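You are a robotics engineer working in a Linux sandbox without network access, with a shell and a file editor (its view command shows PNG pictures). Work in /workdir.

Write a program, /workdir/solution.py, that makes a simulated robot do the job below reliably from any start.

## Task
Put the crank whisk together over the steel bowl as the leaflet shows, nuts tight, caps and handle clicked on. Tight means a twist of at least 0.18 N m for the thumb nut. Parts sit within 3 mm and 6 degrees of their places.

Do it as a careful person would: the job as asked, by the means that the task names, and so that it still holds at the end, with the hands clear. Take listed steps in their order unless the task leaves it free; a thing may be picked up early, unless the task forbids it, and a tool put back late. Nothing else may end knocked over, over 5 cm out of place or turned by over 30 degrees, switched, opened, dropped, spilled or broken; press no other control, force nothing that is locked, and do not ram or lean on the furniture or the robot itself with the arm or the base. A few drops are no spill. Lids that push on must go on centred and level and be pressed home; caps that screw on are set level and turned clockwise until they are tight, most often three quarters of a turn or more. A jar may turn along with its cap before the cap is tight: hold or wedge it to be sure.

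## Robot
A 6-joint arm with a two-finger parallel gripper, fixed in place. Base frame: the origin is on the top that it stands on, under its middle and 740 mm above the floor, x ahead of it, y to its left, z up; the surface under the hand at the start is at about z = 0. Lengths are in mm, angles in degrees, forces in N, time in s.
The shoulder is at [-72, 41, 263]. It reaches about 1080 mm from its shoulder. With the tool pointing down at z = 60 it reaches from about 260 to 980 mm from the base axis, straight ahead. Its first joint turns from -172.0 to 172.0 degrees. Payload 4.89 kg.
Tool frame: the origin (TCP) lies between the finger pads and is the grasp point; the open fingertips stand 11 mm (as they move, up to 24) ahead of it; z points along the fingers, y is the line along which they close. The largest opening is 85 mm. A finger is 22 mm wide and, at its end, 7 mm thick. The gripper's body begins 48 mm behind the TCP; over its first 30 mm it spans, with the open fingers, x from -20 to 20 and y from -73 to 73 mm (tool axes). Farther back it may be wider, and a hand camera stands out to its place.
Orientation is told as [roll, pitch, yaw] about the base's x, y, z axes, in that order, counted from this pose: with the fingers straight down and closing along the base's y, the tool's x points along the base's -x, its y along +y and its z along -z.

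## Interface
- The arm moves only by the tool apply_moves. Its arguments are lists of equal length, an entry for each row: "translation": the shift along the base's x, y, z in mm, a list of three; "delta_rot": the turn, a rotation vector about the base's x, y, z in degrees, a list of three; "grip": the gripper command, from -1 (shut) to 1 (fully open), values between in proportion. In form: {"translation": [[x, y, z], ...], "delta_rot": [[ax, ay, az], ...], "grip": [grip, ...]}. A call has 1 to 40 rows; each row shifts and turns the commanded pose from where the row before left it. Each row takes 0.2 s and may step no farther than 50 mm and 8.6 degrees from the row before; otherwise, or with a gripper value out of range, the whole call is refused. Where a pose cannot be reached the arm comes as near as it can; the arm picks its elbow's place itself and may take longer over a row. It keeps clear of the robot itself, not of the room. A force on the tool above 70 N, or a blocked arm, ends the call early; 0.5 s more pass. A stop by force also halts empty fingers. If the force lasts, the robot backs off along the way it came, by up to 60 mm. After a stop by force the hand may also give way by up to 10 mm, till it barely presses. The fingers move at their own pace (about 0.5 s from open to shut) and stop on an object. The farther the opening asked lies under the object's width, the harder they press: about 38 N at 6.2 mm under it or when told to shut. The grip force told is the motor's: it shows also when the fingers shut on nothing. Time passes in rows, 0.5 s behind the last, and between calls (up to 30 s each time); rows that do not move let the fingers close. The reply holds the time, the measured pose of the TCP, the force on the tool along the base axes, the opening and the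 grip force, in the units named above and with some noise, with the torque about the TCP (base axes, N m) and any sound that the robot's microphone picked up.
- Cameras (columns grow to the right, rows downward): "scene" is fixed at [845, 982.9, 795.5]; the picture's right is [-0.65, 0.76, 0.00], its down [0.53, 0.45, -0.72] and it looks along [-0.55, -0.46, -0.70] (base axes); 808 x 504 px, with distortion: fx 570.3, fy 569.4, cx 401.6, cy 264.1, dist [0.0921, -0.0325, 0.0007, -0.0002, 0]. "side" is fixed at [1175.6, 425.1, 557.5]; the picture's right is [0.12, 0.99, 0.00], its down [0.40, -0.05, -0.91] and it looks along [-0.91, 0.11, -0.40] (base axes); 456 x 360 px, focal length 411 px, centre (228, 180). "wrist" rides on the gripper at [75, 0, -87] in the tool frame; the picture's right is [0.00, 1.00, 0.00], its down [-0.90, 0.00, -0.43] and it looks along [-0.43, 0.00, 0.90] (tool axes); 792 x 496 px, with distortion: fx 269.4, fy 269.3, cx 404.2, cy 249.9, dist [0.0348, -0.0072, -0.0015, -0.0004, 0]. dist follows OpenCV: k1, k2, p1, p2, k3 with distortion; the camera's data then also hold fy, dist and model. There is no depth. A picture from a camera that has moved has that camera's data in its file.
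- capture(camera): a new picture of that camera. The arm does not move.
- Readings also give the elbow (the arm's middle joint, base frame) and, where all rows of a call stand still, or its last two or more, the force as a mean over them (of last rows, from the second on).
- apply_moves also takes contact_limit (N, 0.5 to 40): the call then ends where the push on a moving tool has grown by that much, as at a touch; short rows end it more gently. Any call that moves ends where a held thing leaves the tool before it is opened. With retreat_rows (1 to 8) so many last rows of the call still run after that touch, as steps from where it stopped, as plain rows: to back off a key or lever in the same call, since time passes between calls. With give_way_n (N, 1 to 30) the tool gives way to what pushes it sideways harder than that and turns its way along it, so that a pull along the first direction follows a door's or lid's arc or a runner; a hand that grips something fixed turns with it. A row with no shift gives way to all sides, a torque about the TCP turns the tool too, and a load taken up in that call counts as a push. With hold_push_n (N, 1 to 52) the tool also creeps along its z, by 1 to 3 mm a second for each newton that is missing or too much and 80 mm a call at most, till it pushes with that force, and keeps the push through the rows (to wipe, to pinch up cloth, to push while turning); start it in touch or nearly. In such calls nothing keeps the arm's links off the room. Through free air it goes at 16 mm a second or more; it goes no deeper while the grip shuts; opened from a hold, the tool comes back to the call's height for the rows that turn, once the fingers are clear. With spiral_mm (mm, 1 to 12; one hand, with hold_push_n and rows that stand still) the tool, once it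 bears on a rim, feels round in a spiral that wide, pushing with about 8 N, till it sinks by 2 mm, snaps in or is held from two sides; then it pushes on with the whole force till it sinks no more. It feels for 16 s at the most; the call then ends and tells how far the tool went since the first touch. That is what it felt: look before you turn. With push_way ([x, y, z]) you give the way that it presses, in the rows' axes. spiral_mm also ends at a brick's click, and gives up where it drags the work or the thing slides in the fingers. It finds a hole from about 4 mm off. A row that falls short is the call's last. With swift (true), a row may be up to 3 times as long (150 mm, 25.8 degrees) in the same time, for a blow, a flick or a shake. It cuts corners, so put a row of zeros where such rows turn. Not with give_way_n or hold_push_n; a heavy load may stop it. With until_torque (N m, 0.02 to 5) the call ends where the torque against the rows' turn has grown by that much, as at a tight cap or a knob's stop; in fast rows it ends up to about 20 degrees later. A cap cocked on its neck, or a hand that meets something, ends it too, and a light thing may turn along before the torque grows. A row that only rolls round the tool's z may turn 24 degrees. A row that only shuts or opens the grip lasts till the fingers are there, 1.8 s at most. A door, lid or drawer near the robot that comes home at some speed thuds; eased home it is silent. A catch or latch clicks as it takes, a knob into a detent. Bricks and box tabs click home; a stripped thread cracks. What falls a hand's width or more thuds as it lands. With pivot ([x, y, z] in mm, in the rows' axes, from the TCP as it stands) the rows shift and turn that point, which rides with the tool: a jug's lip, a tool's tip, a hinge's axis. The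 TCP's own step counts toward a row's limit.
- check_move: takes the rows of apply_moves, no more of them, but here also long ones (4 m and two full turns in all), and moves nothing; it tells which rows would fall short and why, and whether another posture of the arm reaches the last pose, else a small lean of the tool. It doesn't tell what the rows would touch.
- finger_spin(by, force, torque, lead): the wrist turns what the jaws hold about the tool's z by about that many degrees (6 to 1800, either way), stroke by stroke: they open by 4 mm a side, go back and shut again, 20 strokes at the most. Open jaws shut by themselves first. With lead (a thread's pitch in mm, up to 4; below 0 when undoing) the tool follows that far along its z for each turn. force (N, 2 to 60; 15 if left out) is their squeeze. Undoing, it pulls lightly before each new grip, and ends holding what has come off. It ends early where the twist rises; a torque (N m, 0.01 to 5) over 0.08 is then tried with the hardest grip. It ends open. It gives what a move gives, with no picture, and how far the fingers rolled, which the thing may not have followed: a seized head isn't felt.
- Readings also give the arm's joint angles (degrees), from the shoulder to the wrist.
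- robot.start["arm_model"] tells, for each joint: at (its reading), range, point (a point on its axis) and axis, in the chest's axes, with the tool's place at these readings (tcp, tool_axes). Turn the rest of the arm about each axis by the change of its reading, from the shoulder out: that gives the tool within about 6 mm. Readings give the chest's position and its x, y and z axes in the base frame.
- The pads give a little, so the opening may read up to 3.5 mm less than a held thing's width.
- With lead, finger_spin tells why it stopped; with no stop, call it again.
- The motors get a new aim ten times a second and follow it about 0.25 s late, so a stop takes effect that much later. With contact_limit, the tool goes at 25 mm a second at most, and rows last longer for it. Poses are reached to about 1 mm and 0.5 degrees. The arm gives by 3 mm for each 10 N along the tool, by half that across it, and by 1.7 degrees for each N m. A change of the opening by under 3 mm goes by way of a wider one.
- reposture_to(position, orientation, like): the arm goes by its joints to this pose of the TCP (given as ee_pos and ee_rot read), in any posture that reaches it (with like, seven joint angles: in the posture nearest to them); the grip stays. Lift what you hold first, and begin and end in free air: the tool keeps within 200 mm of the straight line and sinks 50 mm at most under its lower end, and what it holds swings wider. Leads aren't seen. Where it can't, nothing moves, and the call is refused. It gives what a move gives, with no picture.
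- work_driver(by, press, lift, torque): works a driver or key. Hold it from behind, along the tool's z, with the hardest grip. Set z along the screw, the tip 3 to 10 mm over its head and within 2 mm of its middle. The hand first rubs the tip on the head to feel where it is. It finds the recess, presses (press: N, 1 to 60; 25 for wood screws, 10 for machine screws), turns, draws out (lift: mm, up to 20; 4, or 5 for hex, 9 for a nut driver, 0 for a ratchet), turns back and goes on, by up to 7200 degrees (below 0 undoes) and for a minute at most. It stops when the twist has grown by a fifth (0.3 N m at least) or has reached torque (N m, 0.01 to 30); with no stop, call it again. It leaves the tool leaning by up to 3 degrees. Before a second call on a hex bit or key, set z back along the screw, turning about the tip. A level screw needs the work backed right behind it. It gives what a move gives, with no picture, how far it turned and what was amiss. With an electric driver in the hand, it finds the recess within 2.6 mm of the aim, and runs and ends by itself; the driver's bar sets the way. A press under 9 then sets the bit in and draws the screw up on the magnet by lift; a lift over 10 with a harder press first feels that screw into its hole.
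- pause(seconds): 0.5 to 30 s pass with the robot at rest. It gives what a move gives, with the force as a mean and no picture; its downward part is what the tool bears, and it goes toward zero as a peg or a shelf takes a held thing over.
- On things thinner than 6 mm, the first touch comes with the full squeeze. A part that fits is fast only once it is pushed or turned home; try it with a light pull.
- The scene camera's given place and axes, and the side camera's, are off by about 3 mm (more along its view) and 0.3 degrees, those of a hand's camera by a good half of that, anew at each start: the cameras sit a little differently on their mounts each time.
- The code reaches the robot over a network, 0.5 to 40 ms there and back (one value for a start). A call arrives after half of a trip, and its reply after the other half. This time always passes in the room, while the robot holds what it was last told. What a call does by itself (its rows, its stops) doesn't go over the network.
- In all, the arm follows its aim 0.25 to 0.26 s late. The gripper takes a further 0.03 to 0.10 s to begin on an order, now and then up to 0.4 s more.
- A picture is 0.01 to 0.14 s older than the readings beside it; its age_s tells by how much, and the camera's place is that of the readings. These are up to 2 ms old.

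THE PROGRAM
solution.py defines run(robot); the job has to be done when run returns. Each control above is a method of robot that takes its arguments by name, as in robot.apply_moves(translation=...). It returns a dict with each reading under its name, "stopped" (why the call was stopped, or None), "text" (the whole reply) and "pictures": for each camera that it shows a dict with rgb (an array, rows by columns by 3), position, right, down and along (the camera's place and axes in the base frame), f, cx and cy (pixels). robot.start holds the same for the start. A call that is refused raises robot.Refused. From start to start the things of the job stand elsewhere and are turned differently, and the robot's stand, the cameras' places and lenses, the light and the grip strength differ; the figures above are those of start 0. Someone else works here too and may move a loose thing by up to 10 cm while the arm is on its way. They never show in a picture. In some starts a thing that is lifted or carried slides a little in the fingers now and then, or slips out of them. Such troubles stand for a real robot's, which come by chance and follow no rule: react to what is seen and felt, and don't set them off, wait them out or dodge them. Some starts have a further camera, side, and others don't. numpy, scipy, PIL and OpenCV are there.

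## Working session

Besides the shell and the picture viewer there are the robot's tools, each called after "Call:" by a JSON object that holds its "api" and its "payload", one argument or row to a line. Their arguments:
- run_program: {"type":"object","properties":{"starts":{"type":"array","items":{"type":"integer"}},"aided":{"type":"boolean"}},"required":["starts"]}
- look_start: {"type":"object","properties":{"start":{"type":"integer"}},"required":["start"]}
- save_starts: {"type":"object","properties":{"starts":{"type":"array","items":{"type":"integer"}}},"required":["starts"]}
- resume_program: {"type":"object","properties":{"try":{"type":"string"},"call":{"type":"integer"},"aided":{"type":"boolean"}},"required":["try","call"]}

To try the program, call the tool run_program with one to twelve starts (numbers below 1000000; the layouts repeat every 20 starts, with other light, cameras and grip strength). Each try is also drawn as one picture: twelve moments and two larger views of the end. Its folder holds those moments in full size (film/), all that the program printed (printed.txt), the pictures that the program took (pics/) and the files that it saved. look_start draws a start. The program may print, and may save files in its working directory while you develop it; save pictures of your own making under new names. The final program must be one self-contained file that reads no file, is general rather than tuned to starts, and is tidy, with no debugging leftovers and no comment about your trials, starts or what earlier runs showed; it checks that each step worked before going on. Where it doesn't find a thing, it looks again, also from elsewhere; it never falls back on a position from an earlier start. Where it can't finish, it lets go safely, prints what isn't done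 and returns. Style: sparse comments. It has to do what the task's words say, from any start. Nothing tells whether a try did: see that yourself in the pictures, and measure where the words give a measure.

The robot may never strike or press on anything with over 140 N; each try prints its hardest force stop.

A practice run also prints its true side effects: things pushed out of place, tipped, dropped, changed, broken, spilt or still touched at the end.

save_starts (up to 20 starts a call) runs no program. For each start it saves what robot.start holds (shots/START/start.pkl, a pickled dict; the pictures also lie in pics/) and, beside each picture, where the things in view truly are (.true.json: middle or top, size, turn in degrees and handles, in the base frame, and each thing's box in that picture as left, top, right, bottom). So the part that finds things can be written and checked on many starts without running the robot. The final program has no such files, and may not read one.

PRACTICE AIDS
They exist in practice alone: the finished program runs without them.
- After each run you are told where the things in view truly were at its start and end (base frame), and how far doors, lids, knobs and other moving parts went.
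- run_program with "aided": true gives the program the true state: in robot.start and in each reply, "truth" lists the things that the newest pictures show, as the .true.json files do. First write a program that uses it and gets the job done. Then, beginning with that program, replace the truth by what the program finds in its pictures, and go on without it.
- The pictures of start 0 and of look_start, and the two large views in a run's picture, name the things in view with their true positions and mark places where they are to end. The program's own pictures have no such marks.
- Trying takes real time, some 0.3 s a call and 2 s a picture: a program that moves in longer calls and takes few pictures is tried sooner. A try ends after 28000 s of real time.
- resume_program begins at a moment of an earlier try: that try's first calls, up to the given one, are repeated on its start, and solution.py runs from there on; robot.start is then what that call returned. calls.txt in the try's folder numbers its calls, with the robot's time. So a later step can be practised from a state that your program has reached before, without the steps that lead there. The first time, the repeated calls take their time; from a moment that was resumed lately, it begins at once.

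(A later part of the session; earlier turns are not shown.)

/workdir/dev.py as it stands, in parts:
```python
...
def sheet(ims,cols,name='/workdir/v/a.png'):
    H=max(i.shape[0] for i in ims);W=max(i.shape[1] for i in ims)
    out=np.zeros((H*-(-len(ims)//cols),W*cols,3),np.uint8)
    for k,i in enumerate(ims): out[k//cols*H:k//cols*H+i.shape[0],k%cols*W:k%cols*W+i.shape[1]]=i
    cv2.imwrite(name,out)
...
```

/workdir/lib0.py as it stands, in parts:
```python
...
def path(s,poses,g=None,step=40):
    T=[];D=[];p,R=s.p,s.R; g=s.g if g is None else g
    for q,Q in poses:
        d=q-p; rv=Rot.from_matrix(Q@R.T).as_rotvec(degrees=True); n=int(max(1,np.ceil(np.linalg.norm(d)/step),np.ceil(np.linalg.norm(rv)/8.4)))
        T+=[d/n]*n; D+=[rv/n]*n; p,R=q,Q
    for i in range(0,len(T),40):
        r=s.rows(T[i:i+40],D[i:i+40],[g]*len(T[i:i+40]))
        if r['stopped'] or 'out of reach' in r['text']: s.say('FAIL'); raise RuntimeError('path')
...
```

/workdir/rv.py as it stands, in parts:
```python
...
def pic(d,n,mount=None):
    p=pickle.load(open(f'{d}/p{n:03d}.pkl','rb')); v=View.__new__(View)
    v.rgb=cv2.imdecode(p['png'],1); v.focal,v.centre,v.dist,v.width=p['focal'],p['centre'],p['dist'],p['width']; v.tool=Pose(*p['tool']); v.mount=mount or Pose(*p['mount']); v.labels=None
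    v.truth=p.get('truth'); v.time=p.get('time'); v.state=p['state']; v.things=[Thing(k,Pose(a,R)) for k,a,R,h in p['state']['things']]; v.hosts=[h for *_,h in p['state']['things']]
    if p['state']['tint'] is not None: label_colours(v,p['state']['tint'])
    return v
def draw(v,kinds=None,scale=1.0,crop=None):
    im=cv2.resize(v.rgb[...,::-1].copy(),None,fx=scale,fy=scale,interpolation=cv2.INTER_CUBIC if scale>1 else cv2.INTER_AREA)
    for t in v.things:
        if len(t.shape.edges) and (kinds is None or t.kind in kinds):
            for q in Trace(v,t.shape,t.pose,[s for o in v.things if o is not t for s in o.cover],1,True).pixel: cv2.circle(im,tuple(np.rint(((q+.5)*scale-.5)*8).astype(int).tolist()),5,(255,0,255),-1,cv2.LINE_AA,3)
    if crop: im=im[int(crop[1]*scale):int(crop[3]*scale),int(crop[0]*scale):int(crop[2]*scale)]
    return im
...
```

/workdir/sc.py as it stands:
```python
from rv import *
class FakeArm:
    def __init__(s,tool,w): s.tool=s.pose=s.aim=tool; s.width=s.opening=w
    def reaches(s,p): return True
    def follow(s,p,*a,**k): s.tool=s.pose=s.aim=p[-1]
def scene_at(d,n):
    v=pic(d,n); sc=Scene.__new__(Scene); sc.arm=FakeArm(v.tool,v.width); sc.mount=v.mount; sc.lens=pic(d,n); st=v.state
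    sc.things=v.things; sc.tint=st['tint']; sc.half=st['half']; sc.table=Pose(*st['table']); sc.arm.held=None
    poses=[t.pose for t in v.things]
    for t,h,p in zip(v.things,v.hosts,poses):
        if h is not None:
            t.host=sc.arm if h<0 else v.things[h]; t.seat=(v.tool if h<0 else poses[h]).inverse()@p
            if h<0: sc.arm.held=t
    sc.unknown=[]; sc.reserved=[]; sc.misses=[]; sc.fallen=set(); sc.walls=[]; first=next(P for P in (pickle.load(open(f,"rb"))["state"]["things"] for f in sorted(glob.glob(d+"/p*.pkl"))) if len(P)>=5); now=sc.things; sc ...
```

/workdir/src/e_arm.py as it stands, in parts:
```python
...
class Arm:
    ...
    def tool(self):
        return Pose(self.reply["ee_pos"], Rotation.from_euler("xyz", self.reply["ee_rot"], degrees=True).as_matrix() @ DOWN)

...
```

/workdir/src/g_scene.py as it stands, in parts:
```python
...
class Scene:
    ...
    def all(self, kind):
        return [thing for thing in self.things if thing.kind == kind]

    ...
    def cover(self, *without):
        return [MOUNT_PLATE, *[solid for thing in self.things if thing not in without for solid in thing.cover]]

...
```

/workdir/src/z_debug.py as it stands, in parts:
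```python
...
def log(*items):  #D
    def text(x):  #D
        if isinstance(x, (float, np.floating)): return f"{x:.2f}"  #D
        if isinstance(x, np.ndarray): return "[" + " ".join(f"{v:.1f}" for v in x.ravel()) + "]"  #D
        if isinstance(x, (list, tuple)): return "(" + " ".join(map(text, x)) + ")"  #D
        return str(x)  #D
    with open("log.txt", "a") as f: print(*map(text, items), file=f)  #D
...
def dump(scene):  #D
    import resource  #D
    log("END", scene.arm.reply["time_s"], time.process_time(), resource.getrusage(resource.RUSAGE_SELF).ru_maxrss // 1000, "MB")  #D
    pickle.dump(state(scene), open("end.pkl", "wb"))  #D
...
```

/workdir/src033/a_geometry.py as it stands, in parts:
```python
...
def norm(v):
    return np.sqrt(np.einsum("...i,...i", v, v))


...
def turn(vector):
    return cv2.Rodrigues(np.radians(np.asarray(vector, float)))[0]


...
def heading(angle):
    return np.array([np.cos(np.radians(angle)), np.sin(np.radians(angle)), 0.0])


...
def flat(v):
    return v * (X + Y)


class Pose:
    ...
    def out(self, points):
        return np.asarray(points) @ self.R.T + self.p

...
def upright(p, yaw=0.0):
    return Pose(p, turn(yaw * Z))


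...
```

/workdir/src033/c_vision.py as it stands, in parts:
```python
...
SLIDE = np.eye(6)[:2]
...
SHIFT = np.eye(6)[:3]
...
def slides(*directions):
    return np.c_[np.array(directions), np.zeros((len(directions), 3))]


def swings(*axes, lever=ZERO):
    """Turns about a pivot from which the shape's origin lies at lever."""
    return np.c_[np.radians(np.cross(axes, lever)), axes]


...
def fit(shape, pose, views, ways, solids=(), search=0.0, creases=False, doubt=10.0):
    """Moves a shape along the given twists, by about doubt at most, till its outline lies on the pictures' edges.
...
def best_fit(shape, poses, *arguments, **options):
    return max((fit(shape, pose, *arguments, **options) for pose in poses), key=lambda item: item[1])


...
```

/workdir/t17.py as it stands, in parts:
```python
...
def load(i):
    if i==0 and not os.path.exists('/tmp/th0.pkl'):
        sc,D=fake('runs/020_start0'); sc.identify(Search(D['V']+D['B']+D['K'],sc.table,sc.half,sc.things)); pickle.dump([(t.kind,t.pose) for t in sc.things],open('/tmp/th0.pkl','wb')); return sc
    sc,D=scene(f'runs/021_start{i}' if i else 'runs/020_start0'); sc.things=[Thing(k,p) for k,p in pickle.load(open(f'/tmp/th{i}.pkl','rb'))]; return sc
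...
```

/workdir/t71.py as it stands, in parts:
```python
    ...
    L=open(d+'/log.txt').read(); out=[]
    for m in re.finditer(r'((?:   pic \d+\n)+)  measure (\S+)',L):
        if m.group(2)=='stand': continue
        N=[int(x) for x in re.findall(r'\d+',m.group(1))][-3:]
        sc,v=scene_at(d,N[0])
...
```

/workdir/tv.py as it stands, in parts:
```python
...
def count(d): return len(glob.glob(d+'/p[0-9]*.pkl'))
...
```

```bash
cd /workdir; head -c 900 shots/0/pics/000_scene.true.json; ls shots | wc -l
```

```text
{"time_s": 0.0, "things": [{"name": "whisk stand", "centre": [121.0, 401.0, 79.0], "size": [310.0, 140.0, 158.0], "yaw": 154.0, "tilt": 0, "foot_top_z": [0.0, 158.0], "box": [333, 148, 494, 265]}, {"name": "bowl ring", "centre": [-64.0, 214.0, 6.0], "size": [112.0, 112.0, 11.0], "yaw": 73.0, "tilt": 0, "foot_top_z": [0.0, 11.0], "box": [379, 140, 425, 170]}, {"name": "footed steel bowl", "centre": [-244.0, 371.0, 52.0], "size": [199.0, 199.0, 103.0], "yaw": 45.0, "tilt": 0, "foot_top_z": [0.0, 103.0], "box": [460, 89, 539, 158]}, {"name": "gear bridge", "centre": [-39.0, 614.0, 37.0], "size": [294.0, 113.0, 73.0], "yaw": -137.0, "tilt": 0, "foot_top_z": [0.0, 73.0], "box": [512, 183, 588, 272]}, {"name": "spacer", "centre": [373.0, 611.0, 20.0], "size": [22.0, 22.0, 40.0], "yaw": -81.0, "tilt": 0, "foot_top_z": [0.0, 40.0], "box": [408, 331, 422, 356]}, {"name": "wire whisk", "centre": [20
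```

```bash
cd /workdir; python3 rv.py 034_start1 3 0.58 - 90 91 92 93 94 95; python3 - <<'E'
import sys; sys.path.insert(0,'/workdir')
from rv import *
for n in (90,91,92):
    t=pickle.load(open(f'runs/034_start1/p{n:03d}.pkl','rb'))['truth']
    print(n,[(x['centre'],x['tilt'],x['yaw']) for x in t if 'wire' in x['name']])
E
awk '$1>=226 && $1<=234' runs/034_start1/replies.txt | sed 's/| ft_torque.*grip_width/w/; s/| gripper_force/ F/; s/| joint angles.*stopped/ STOP/; s/| joint angles.*//' | cut -c1-230
```

```text
90 [([340.0, 285.0, 111.0], 0, -135.0), ([799.0, 219.0, 23.0], 85, -110.0)]
91 [([340.0, 285.0, 111.0], 0, -135.0), ([412.0, 284.0, 234.0], 1, -134.0)]
92 [([340.0, 285.0, 111.0], 0, -135.0), ([445.0, 272.0, 150.0], 57, -145.0)]
226 time_s: 961.7 | ee_pos: [433.6, 294.5, 296.2] | ee_rot: [-0.5, 59.6, 23.2] | force: [-0.3, -0.4, 0.4] w: 6.2  F: 27.1 
227 time_s: 963.8 | ee_pos: [433.4, 294.3, 278.8] | ee_rot: [0.2, 59.9, 23.8] | force: [-0.3, 0.5, -0.1] w: 6.2  F: 27.3 
228 time_s: 964.5 | ee_pos: [433.9, 295.5, 278.6] | ee_rot: [0.2, 59.9, 23.8] | force: [-0.5, 0.5, -0.5] w: 6.2  F: 27.7 
229 time_s: 965.2 | ee_pos: [432.4, 294.5, 278.4] | ee_rot: [-0.5, 60.2, 23.2] | force: [-0.1, 0.9, -0.8] w: 6.2  F: 27.3 
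230 time_s: 966.0 | ee_pos: [433.0, 295.6, 278.5] | ee_rot: [0.2, 59.8, 23.8] | force: [0.3, 0.1, -0.6] w: 6.2  F: 27.3 
231 time_s: 972.3 | ee_pos: [433.1, 295.1, 268.9] | ee_rot: [0.2, 59.9, 23.8] | force: [0.6, 0.7, 3.8] | mean force: [0.47, 0.14, 4.22] w: 5.5  F: 27.4 
232 time_s: 978.7 | ee_pos: [433.1, 295.1, 268.8] | ee_rot: [0.2, 59.9, 23.8] | force: [0.2, 0.6, 4.1] | mean force: [0.47, 0.11, 5.36] w: 5.5  F: 27.2 
233 time_s: 989.8 | ee_pos: [432.8, 294.6, 266.8] | ee_rot: [-0.1, 59.8, 24.5] | force: [0.0, -0.5, 0.6] | mean force: [0.53, 0.27, 5.36] w: 0.0  F: 23.5  STOP in row 5: the held thing left the tool; the commanded pose is now the 
234 time_s: 990.8 | ee_pos: [433.1, 294.9, 267.5] | ee_rot: [0.0, 59.9, 24.6] | force: [1.0, 0.6, 2.3] | mean force: [0.26, 0.35, 2.52] w: 7.8  F: 0.1 
```

View /workdir/v/a.png

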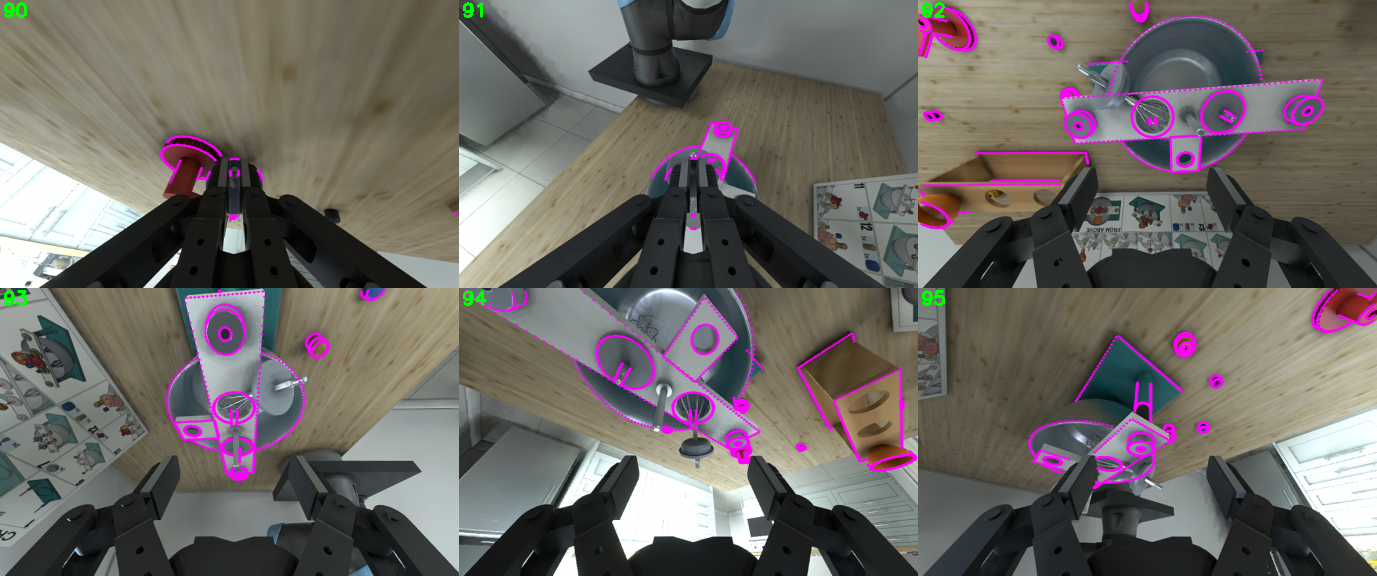

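```bash
cd /workdir; cat > t80.py <<'E'
import glob,re,collections,numpy as np
R=collections.defaultdict(list)
for d in sorted(glob.glob('runs/03[0-4]_*')+glob.glob('runs/025_*')):
    import pickle,os
    txt=open(d+'/log.txt').read()
    for b in re.split(r'\n(?===)',txt)[1:]:
        for seg in re.split(r'\n(?=  plan )',b)[1:]:
            kind=re.match(r'  plan (\D+) ',seg)[1]
            w=re.search(r'width (\S+) (\S+)',seg); m=re.search(r'pic (\d+)\n\s+in hand (\S+) (\S+)',seg); h=re.search(r'held \[.*\] (\S+)',seg)
            if not(w and m and h): continue
            f=f'{d}/p{int(m[1]):03d}.pkl'
            if not os.path.exists(f): continue
            p=pickle.load(open(f,'rb')); 
            err=None
            if p.get('truth'):
                held=[t for t in p['state']['things'] if t[3]==-1]
                nm={'whisk':'wire whisk','gear':'small gear','cap':'spindle cap','nut':'thumb nut','ring':'bowl ring','bowl':'footed steel bowl','spacer':'spacer','funnel':'sugar funnel'}.get(kind)
                if held and nm:
                    k,pp,RR,_=held[0]; c=pp+RR[:,2]*{'whisk':-33.5,'gear':9,'cap':7,'nut':8,'ring':5.5,'bowl':52,'spacer':20,'funnel':32}[kind]
                    T=[np.array(x['centre'])-c for x in p['truth'] if x['name']==nm]
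                    if T: err=min(T,key=np.linalg.norm).round()
            built=' at [' in seg
            R[kind].append((float(m[3]),float(h[1]),round(p['width']-float(w[1]),1),float(m[2]),built,'TROUBLE' in seg,seg.count('felt'),err,d[5:]))
for k,v in R.items():
    v.sort(key=lambda x:x[0]); print('##',k,len(v),'pct',np.percentile([x[0] for x in v],[5,25,50]).round(2),'dw',np.percentile([x[2] for x in v],[2,50,98]).round(1))
    for x in v:
        if x[0]<0.3 or abs(x[2])>1.5 or (x[7] is not None and np.linalg.norm(x[7])>6): print('  ',*x)
E
python3 t80.py | cut -c1-120
```

```text
## ring 64 pct [0.24 0.48 0.56] dw [-1.7  0.   0. ]
   0.12 0.71 -1.9 10.46 True True 1 [  6. -10.  -9.] 032_start2
   0.15 0.46 -1.8 8.23 True True 0 [ 5. -9. -7.] 032_start2
   0.17 0.39 0.0 1.36 True False 0 [ 0. -2.  0.] 025_start11
   0.24 0.75 -0.6 -3.17 True False 0 [ 2.  1. -1.] 030_start32
   0.25 0.4 0.0 0.86 True False 0 [ 1. -1. -0.] 030_start31
   0.25 0.31 0.0 3.33 True False 0 [-2. -1.  1.] 034_start6
   0.26 0.47 -1.3 -5.34 True False 0 None 033_start54
   0.27 0.34 -1.0 -1.38 True False 0 [ 1.  0. -1.] 030_start34
## bowl 70 pct [0.34 0.43 0.5 ] dw [-0.8  0.   0.6]
   0.23 0.32 4.1 2.64 False True 0 [  5.   7. -25.] 032_start7
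   0.24 0.1 -0.8 -2.62 True True 3 None 031_start42
   0.26 0.22 0.0 3.85 True False 0 [1. 1. 1.] 025_start17
   0.6 0.29 0.0 -4.53 True False 1 [-3. -0. -8.] 032_start3
## spacer 115 pct [0.57 0.69 0.75] dw [-0.9  0.   0. ]
   0.4 0.61 -1.6 -2.75 True False 0 None 031_start46
## bridge 56 pct [0.4  0.64 0.73] dw [0. 0. 0.]
   0.1 0.9 -33.2 -5.04 True True 0 None 033_start58
   0.28 0.62 0.0 -1.81 True False 0 None 034_start0
## nut 151 pct [0.55 0.66 0.71] dw [-0.8  0.   0. ]
   0.23 0.26 0.0 3.13 False False 0 [ 2. -1.  1.] 025_start11
   0.59 0.57 -1.6 0.09 True False 0 None 031_start44
   0.76 0.62 -1.7 0.04 True False 0 [-0.  0.  0.] 032_start6
## whisk 132 pct [0.27 0.49 0.58] dw [-1.1  0.   0. ]
   0.17 0.63 -1.7 -9.64 True True 0 [-13.  -6.  -2.] 034_start1
   0.17 0.3 -0.7 -5.51 False True 0 [-1.  1. -2.] 034_start2
   0.2 0.69 -1.0 -6.66 True True 3 [-12.  -5.   1.] 025_start1
   0.2 0.23 0.0 -3.43 False False 0 None 033_start52
   0.21 0.45 0.0 -1.63 False False 0 [-0.  2.  1.] 030_start27
   0.21 0.41 0.0 6.24 False True 0 [ 3. -3.  0.] 030_start31
   0.25 0.27 0.0 0.36 False True 0 [ 4. -1.  6.] 025_start2
   0.29 0.36 0.0 3.06 False False 0 None 031_start47
   0.39 0.43 0.0 3.99 False True 0 [-1.  6. 15.] 034_start6
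   0.55 0.86 0.0 -2.23 True False 1 [-4.  0. -5.] 030_start34
## gear 98 pct [0.4  0.46 0.49] dw [-0.5  0.   0. ]
   0.22 0.23 -0.2 2.09 False False 0 None 031_start40
   0.23 0.0 0.0 4.5 False False 0 [ 2. -1. -0.] 030_start20
   0.24 0.24 -4.6 -4.59 False False 0 [ 0. -4.  1.] 025_start0
## funnel 49 pct [0.51 0.67 0.72] dw [-0.6  0.   0. ]
## crank 53 pct [0.34 0.41 0.43] dw [0. 0. 0.]
   0.17 0.32 0.0 -1.27 True True 3 None 030_start20
   0.26 0.44 0.0 -1.99 False False 0 None 025_start0
## cap 126 pct [0.4  0.66 0.69] dw [-0.1  0.   0. ]
   0.22 0.43 0.0 0.45 False True 0 [-0. -0. -1.] 030_start20
   0.26 0.23 0.0 -0.63 False True 0 None 031_start46
## handle 41 pct [0.41 0.53 0.57] dw [0. 0. 0.]
## blue cap 45 pct [0.42 0.63 0.68] dw [-0.4  0.   0. ]
   0.17 0.22 0.0 1.18 True True 2 None 031_start44
```

```bash
cd /workdir; cat > t81.py <<'E'
from sc import *
import re,os
ims=[]
for d in sorted(glob.glob('runs/03[0-4]_*')+glob.glob('runs/025_*')):
    txt=open(d+'/log.txt').read()
    for m in re.finditer(r'pic (\d+)\n\s+in hand (\S+) (\S+)',txt):
        if float(m[3])>=0.42 or not os.path.exists(f'{d}/p{int(m[1]):03d}.pkl'): continue
        p=pickle.load(open(f'{d}/p{int(m[1]):03d}.pkl','rb'))
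        if not p.get('truth') or not any(t[3]==-1 and t[0]=='whisk' for t in p['state']['things']): continue
        sc,v=scene_at(d,int(m[1])); t=sc.held; tool=v.tool
        T=[x for x in v.truth if 'wire' in x['name']]
        def err(pose): return min((np.array(x['centre'])-pose.out(-33.5*Z) for x in T),key=norm).round()
        pose,s=fit(t.shape,t.pose,[v],slides(tool.R[:,0],tool.R[:,2]),sc.cover(t),16,True)
        print(d[5:],m[1],'tilt',round(t.pose.tilt),m[3],err(t.pose),'->',round(s,2),err(pose))
        if norm(err(t.pose))>10: t.pose=pose; ims.append(draw(v,['whisk'],2,(300,200,500,400)))
sheet(ims,4)
E
python3 t81.py
```

```text
025_start1 66 tilt 0 0.20 [-12.  -5.   1.] -> 0.0 [-23.  -8.  -2.]
025_start1 68 tilt 0 0.32 [-16.  -3.   2.] -> 0.39 [-14.  -3.  15.]
025_start1 71 tilt 85 0.24 [ -6.  -4. -15.] -> 0.82 [-1. -1. -2.]
025_start13 145 tilt 85 0.38 [2. 1. 0.] -> 0.53 [-1. -0.  2.]
025_start17 71 tilt 85 0.33 [-0. -1.  1.] -> 0.32 [ 0. -0.  1.]
025_start2 97 tilt 85 0.25 [ 4. -1.  6.] -> 0.33 [-1.  0.  8.]
030_start27 68 tilt 85 0.21 [-0.  2.  1.] -> 0.46 [-3. 20. 13.]
030_start30 72 tilt 0 0.41 [ 0. -4. -0.] -> 0.4 [ 0. -3.  1.]
030_start31 73 tilt 85 0.21 [ 3. -3.  0.] -> 0.54 [0. 0. 0.]
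032_start9 124 tilt 1 0.41 [ 1. -0.  1.] -> 0.65 [ 5. -1.  8.]
034_start1 91 tilt 0 0.17 [-13.  -6.  -2.] -> 0.52 [-1. -1. -4.]
034_start2 79 tilt 85 0.17 [-1.  1. -2.] -> 0.38 [ -9. -10.  -7.]
034_start53 77 tilt 85 0.35 [3. 2. 1.] -> 0.48 [-1. -0.  3.]
034_start57 77 tilt 85 0.37 [ 0.  0. -0.] -> 0.0 [ -2.   2. -15.]
034_start6 77 tilt 60 0.39 [-1.  6. 15.] -> 0.4 [-1.  4. 15.]
034_start7 74 tilt 85 0.39 [-1.  4. -0.] -> 0.23 [-4. 27. 10.]
```

View /workdir/v/a.png

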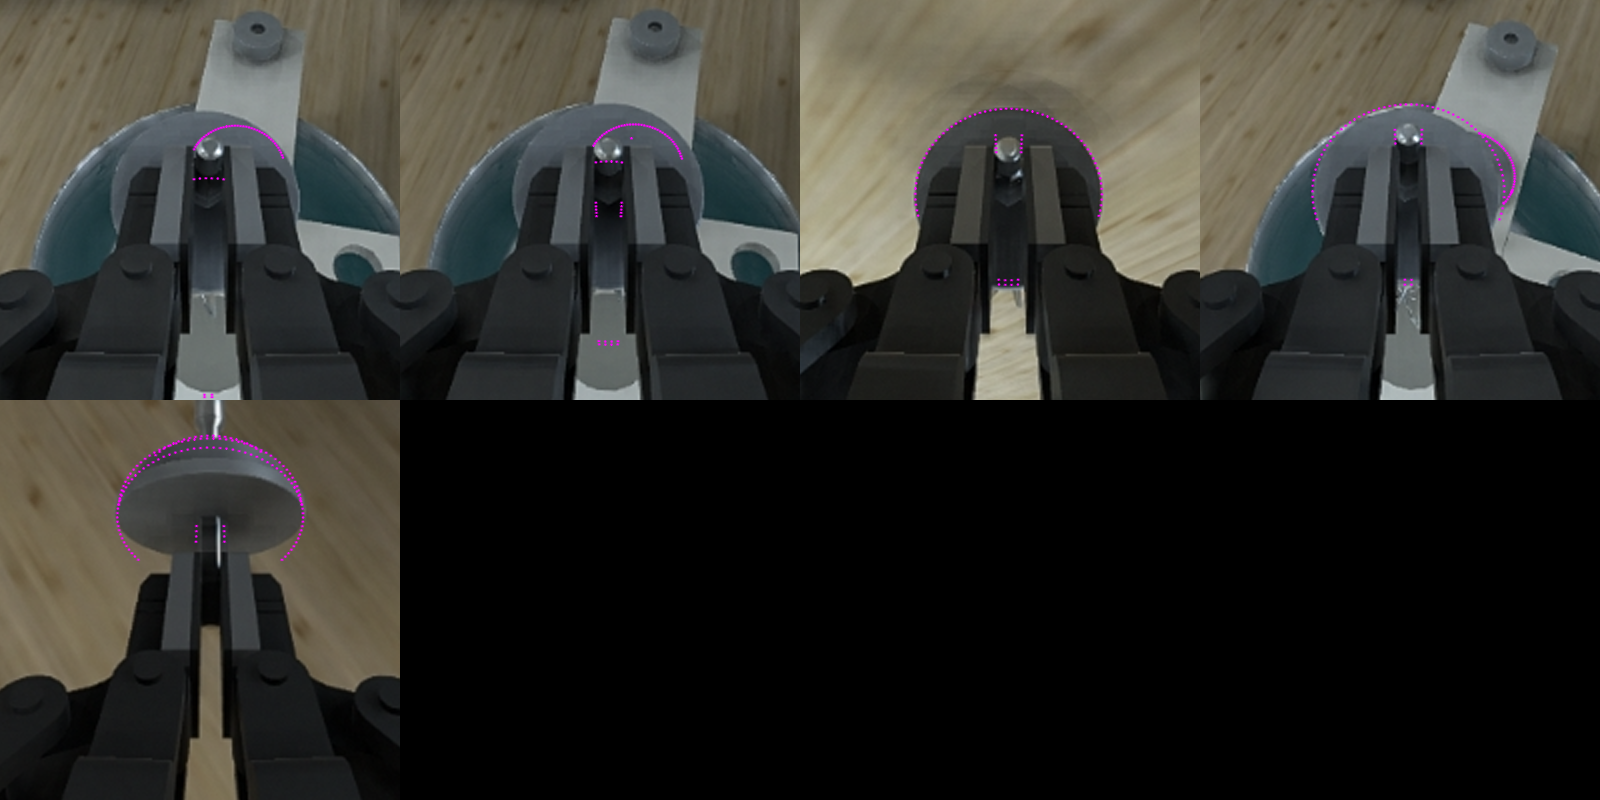

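```bash
cd /workdir; cat > t82.py <<'E'
from sc import *
import re,os
for d in sorted(glob.glob('runs/03[0-4]_*')):
    txt=open(d+'/log.txt').read()
    for m in re.finditer(r'((?:   pic \d+\n)+)  measure ring \[(.*?)\] .* (\S+) (\d)\n',txt):
        pics=list(map(int,re.findall(r'\d+',m[1])))[-int(m[4]):]
        if not os.path.exists(f'{d}/p{pics[0]:03d}.pkl'): continue
        sc,v=scene_at(d,pics[0]); t=sc.all('ring')[0]; views=[pic(d,k) for k in pics]; cover=sc.cover(t)
        tr=[(x['centre'][2],x['tilt']) for x in v.truth or [] if x['name']=='bowl ring']
        p0,s0=fit(t.shape,upright(flat(t.pose.p)+18*Z),views,SLIDE,cover,8,True)
        p1,s1=best_fit(t.shape,[Pose(flat(p0.p)+20.5*Z,turn(2.6*heading(a))) for a in range(0,360,45)],views,SLIDE,cover,0,True)
        p2,s2=fit(t.shape,p1 if s1>s0 else p0,views,np.r_[SHIFT,swings(X,Y)],cover,0,True)
        print(d[5:].replace('_start','_'),tr,'lvl %.2f prop %.2f free %.2f z %.1f tilt %.1f'%(s0,s1,s2,p2.p[2],p2.tilt), '<<<' if s1>s0-0.05 else '')
E
python3 t82.py > t82.out; grep -c . t82.out; grep "<<<" t82.out; echo; grep -v "<<<" t82.out | awk '{print $(NF-2), $NF}' | python3 -c "
import sys,numpy as np
a=np.array([l.split() for l in sys.stdin],float); print(np.percentile(a,[0,5,50,95,100],axis=0))"; grep -h -B1 -A1 "felt" runs/03*/log.txt | awk '/felt/{split($0,a,/[][ ]+/); if (a[5]>60) print}' | head
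```

```text
55
030_24 [(24.0, 0)] lvl 0.58 prop 0.61 free 0.91 z 19.2 tilt 0.4 <<<
030_27 [(24.0, 0)] lvl 0.57 prop 0.57 free 0.86 z 19.0 tilt 0.5 <<<
030_30 [(24.0, 0)] lvl 0.56 prop 0.62 free 0.86 z 19.2 tilt 0.7 <<<
030_32 [(26.0, 3)] lvl 0.36 prop 0.58 free 0.88 z 21.5 tilt 2.6 <<<
030_34 [(24.0, 0)] lvl 0.57 prop 0.59 free 0.85 z 18.9 tilt 0.7 <<<
030_36 [(24.0, 0)] lvl 0.53 prop 0.63 free 0.91 z 19.1 tilt 0.7 <<<
030_39 [(24.0, 0)] lvl 0.62 prop 0.60 free 0.80 z 18.8 tilt 0.7 <<<
031_40 [] lvl 0.57 prop 0.55 free 0.81 z 18.9 tilt 0.8 <<<
031_41 [] lvl 0.56 prop 0.60 free 0.91 z 19.0 tilt 0.5 <<<
031_43 [] lvl 0.56 prop 0.60 free 0.88 z 19.1 tilt 0.6 <<<
031_45 [] lvl 0.57 prop 0.57 free 0.85 z 18.9 tilt 0.6 <<<
031_47 [] lvl 0.56 prop 0.57 free 0.82 z 18.9 tilt 0.6 <<<
031_48 [] lvl 0.57 prop 0.59 free 0.84 z 19.2 tilt 0.4 <<<
031_49 [] lvl 0.55 prop 0.58 free 0.83 z 19.0 tilt 0.7 <<<
032_1 [(24.0, 0)] lvl 0.58 prop 0.55 free 0.87 z 18.7 tilt 0.6 <<<
032_2 [(28.0, 5)] lvl 0.31 prop 0.38 free 0.77 z 23.2 tilt 3.9 <<<
032_2 [(28.0, 5)] lvl 0.35 prop 0.42 free 0.80 z 23.3 tilt 4.4 <<<
032_2 [(28.0, 4)] lvl 0.34 prop 0.40 free 0.87 z 23.2 tilt 3.8 <<<
032_2 [(28.0, 4)] lvl 0.35 prop 0.45 free 0.82 z 23.0 tilt 3.8 <<<
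032_3 [(24.0, 0)] lvl 0.56 prop 0.56 free 0.82 z 18.8 tilt 0.7 <<<
032_4 [(24.0, 0)] lvl 0.62 prop 0.58 free 0.88 z 19.0 tilt 0.5 <<<
032_5 [(24.0, 0)] lvl 0.55 prop 0.60 free 0.90 z 19.2 tilt 0.6 <<<
032_6 [(24.0, 0)] lvl 0.58 prop 0.57 free 0.83 z 19.0 tilt 0.5 <<<
032_7 [(28.0, 5)] lvl 0.35 prop 0.51 free 0.90 z 23.4 tilt 4.8 <<<
032_9 [(27.0, 4)] lvl 0.37 prop 0.43 free 0.86 z 22.6 tilt 3.9 <<<
032_9 [(27.0, 4)] lvl 0.35 prop 0.51 free 0.79 z 22.0 tilt 2.7 <<<
033_50 [] lvl 0.59 prop 0.61 free 0.87 z 18.9 tilt 0.6 <<<
033_51 [] lvl 0.56 prop 0.61 free 0.80 z 19.1 tilt 0.9 <<<
033_57 [] lvl 0.61 prop 0.62 free 0.94 z 19.0 tilt 0.7 <<<
033_59 [] lvl 0.61 prop 0.58 free 0.86 z 18.9 tilt 0.6 <<<
034_1 [(24.0, 0)] lvl 0.58 prop 0.56 free 0.84 z 18.8 tilt 0.6 <<<
034_2 [(24.0, 0)] lvl 0.62 prop 0.59 free 0.90 z 18.9 tilt 0.4 <<<
034_53 [(24.0, 0)] lvl 0.56 prop 0.54 free 0.82 z 18.8 tilt 0.6 <<<
034_55 [(24.0, 0)] lvl 0.58 prop 0.60 free 0.86 z 19.0 tilt 0.6 <<<
034_57 [(26.0, 3)] lvl 0.42 prop 0.68 free 0.84 z 21.0 tilt 2.1 <<<
034_6 [(24.0, 0)] lvl 0.56 prop 0.54 free 0.80 z 18.8 tilt 0.6 <<<
034_7 [(24.0, 0)] lvl 0.60 prop 0.61 free 0.89 z 19.1 tilt 0.5 <<<

[[18.4    0.3  ]
 [18.485  0.385]
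 [18.8    0.6  ]
 [18.915  0.8  ]
 [19.     0.8  ]]
```

```bash
cd /workdir; cat > t83.py <<'E'
from sc import *
import re,os
W=np.r_[SHIFT,swings(X,Y)]
rows={'ring':[],'bowl':[]}
for d in sorted(glob.glob('runs/03[0-4]_*')):
    txt=open(d+'/log.txt').read()
    for m in re.finditer(r'((?:   pic \d+\n)+)  measure (ring|bowl) \[(.*?)\] .* (\S+) (\d)\n',txt):
        pics=list(map(int,re.findall(r'\d+',m[1])))[-int(m[5]):]; kind=m[2]
        if not os.path.exists(f'{d}/p{pics[0]:03d}.pkl'): continue
        sc,v=scene_at(d,pics[0]); t=sc.all(kind)[0]; views=[pic(d,k) for k in pics]; cover=sc.cover(t)
        tr=[x for x in v.truth or [] if x['name']=={'ring':'bowl ring','bowl':'footed steel bowl'}[kind]]
        p0,s0=fit(t.shape,upright(flat(t.pose.p)+18*Z),views,SLIDE,cover,8,True)
        p2,s2=fit(t.shape,upright(flat(t.pose.p)+18*Z),views,W,cover,8,True)
        e=[norm((p.p-tr[0]['centre'])[:2]) for p in (p0,p2)] if tr else [np.nan]*2
        rows[kind].append((s0,s2,p2.p[2],p2.tilt,*e,tr[0]['tilt'] if tr else np.nan,tr[0]['centre'][2] if tr else np.nan,len(sc.things)-sum(h is None for h in v.hosts),d[5:]))
pickle.dump(rows,open('t83.pkl','wb'))
np.set_printoptions(precision=2,suppress=True)
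for k,R in rows.items():
    A=np.array([r[:9] for r in R],float); odd=(A[:,3]>1.3)|(A[:,2]>19.8)|(A[:,6]>0)|(A[:,1]<0.5)
    print(k,len(A)); print(np.nanpercentile(A[~odd],[0,10,50,90,100],axis=0))
    for r,a,o in zip(R,A,odd):
        if o: print('  ',a,r[-1])
E
python3 t83.py
```

```text
ring 55
[[ 0.53  0.71 18.41  0.3   0.17  0.08  0.   24.    1.  ]
 [ 0.56  0.8  18.66  0.44  0.26  0.22  0.   24.    1.  ]
 [ 0.6   0.85 18.87  0.61  0.45  0.57  0.   24.    1.  ]
 [ 0.68  0.91 19.11  0.75  0.62  0.81  0.   24.    1.  ]
 [ 0.77  0.94 19.25  0.89  0.64  0.94  0.   24.    1.  ]]
   [ 0.36  0.88 21.53  2.57  1.31  0.2   3.   26.    1.  ] 030_start32
   [ 0.31  0.77 23.15  3.93  0.69  0.51  5.   28.    1.  ] 032_start2
   [ 0.35  0.45 18.35  1.83  1.67  1.81  5.   28.    0.  ] 032_start2
   [ 0.34  0.87 23.2   3.81  0.47  0.44  4.   28.    1.  ] 032_start2
   [ 0.35  0.46 17.62  2.1   1.44  1.65  4.   28.    0.  ] 032_start2
   [ 0.35  0.5  18.41  1.72  0.66  1.17  5.   28.    0.  ] 032_start7
   [ 0.37  0.85 22.61  3.85  1.1   0.56  4.   27.    1.  ] 032_start9
   [ 0.35  0.79 22.05  2.74  0.55  0.48  4.   27.    1.  ] 032_start9
   [ 0.42  0.84 21.    2.08  1.43  0.5   3.   26.    1.  ] 034_start57
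bowl 132
[[ 0.43  0.57 16.31  0.03  0.1   0.09  0.   70.    1.  ]
 [ 0.56  0.64 18.47  0.1   0.17  0.21  0.   70.    2.  ]
 [ 0.66  0.73 18.99  0.31  0.48  0.54  0.   70.    2.  ]
 [ 0.75  0.81 19.48  0.52  0.88  1.1   0.   70.   17.  ]
 [ 0.86  0.92 19.77  1.02  1.19  3.12  0.   70.   17.  ]]
   [ 0.55  0.66 20.29  0.31  0.71  0.57  0.   70.    2.  ] 030_start30
   [ 0.55  0.74 19.9   0.33  0.65  1.12  0.   70.    2.  ] 030_start30
   [ 0.22  0.31 19.5   3.35   nan   nan   nan   nan  1.  ] 031_start42
   [ 0.29  0.34 21.15  2.82  6.48  3.25 12.   78.    1.  ] 032_start2
   [ 0.45  0.55 18.33  1.33  1.44  1.92  3.   72.    2.  ] 032_start9
   [ 0.38  0.73 20.73  3.14  1.39  2.9   4.   72.    2.  ] 032_start9
   [ 0.26  0.34 20.06  1.83  5.9   2.94 10.   76.    2.  ] 032_start9
   [ 0.37  0.47 19.55  1.16   nan   nan   nan   nan  2.  ] 033_start56
   [ 0.45  0.88 20.87  2.83  1.76  2.53  3.   72.    2.  ] 034_start57
   [ 0.48  0.85 21.26  2.81  2.58  1.88  3.   72.    2.  ] 034_start57
   [ 0.61  0.66 17.28  2.03  2.11  2.95  3.   71.   17.  ] 034_start57
```

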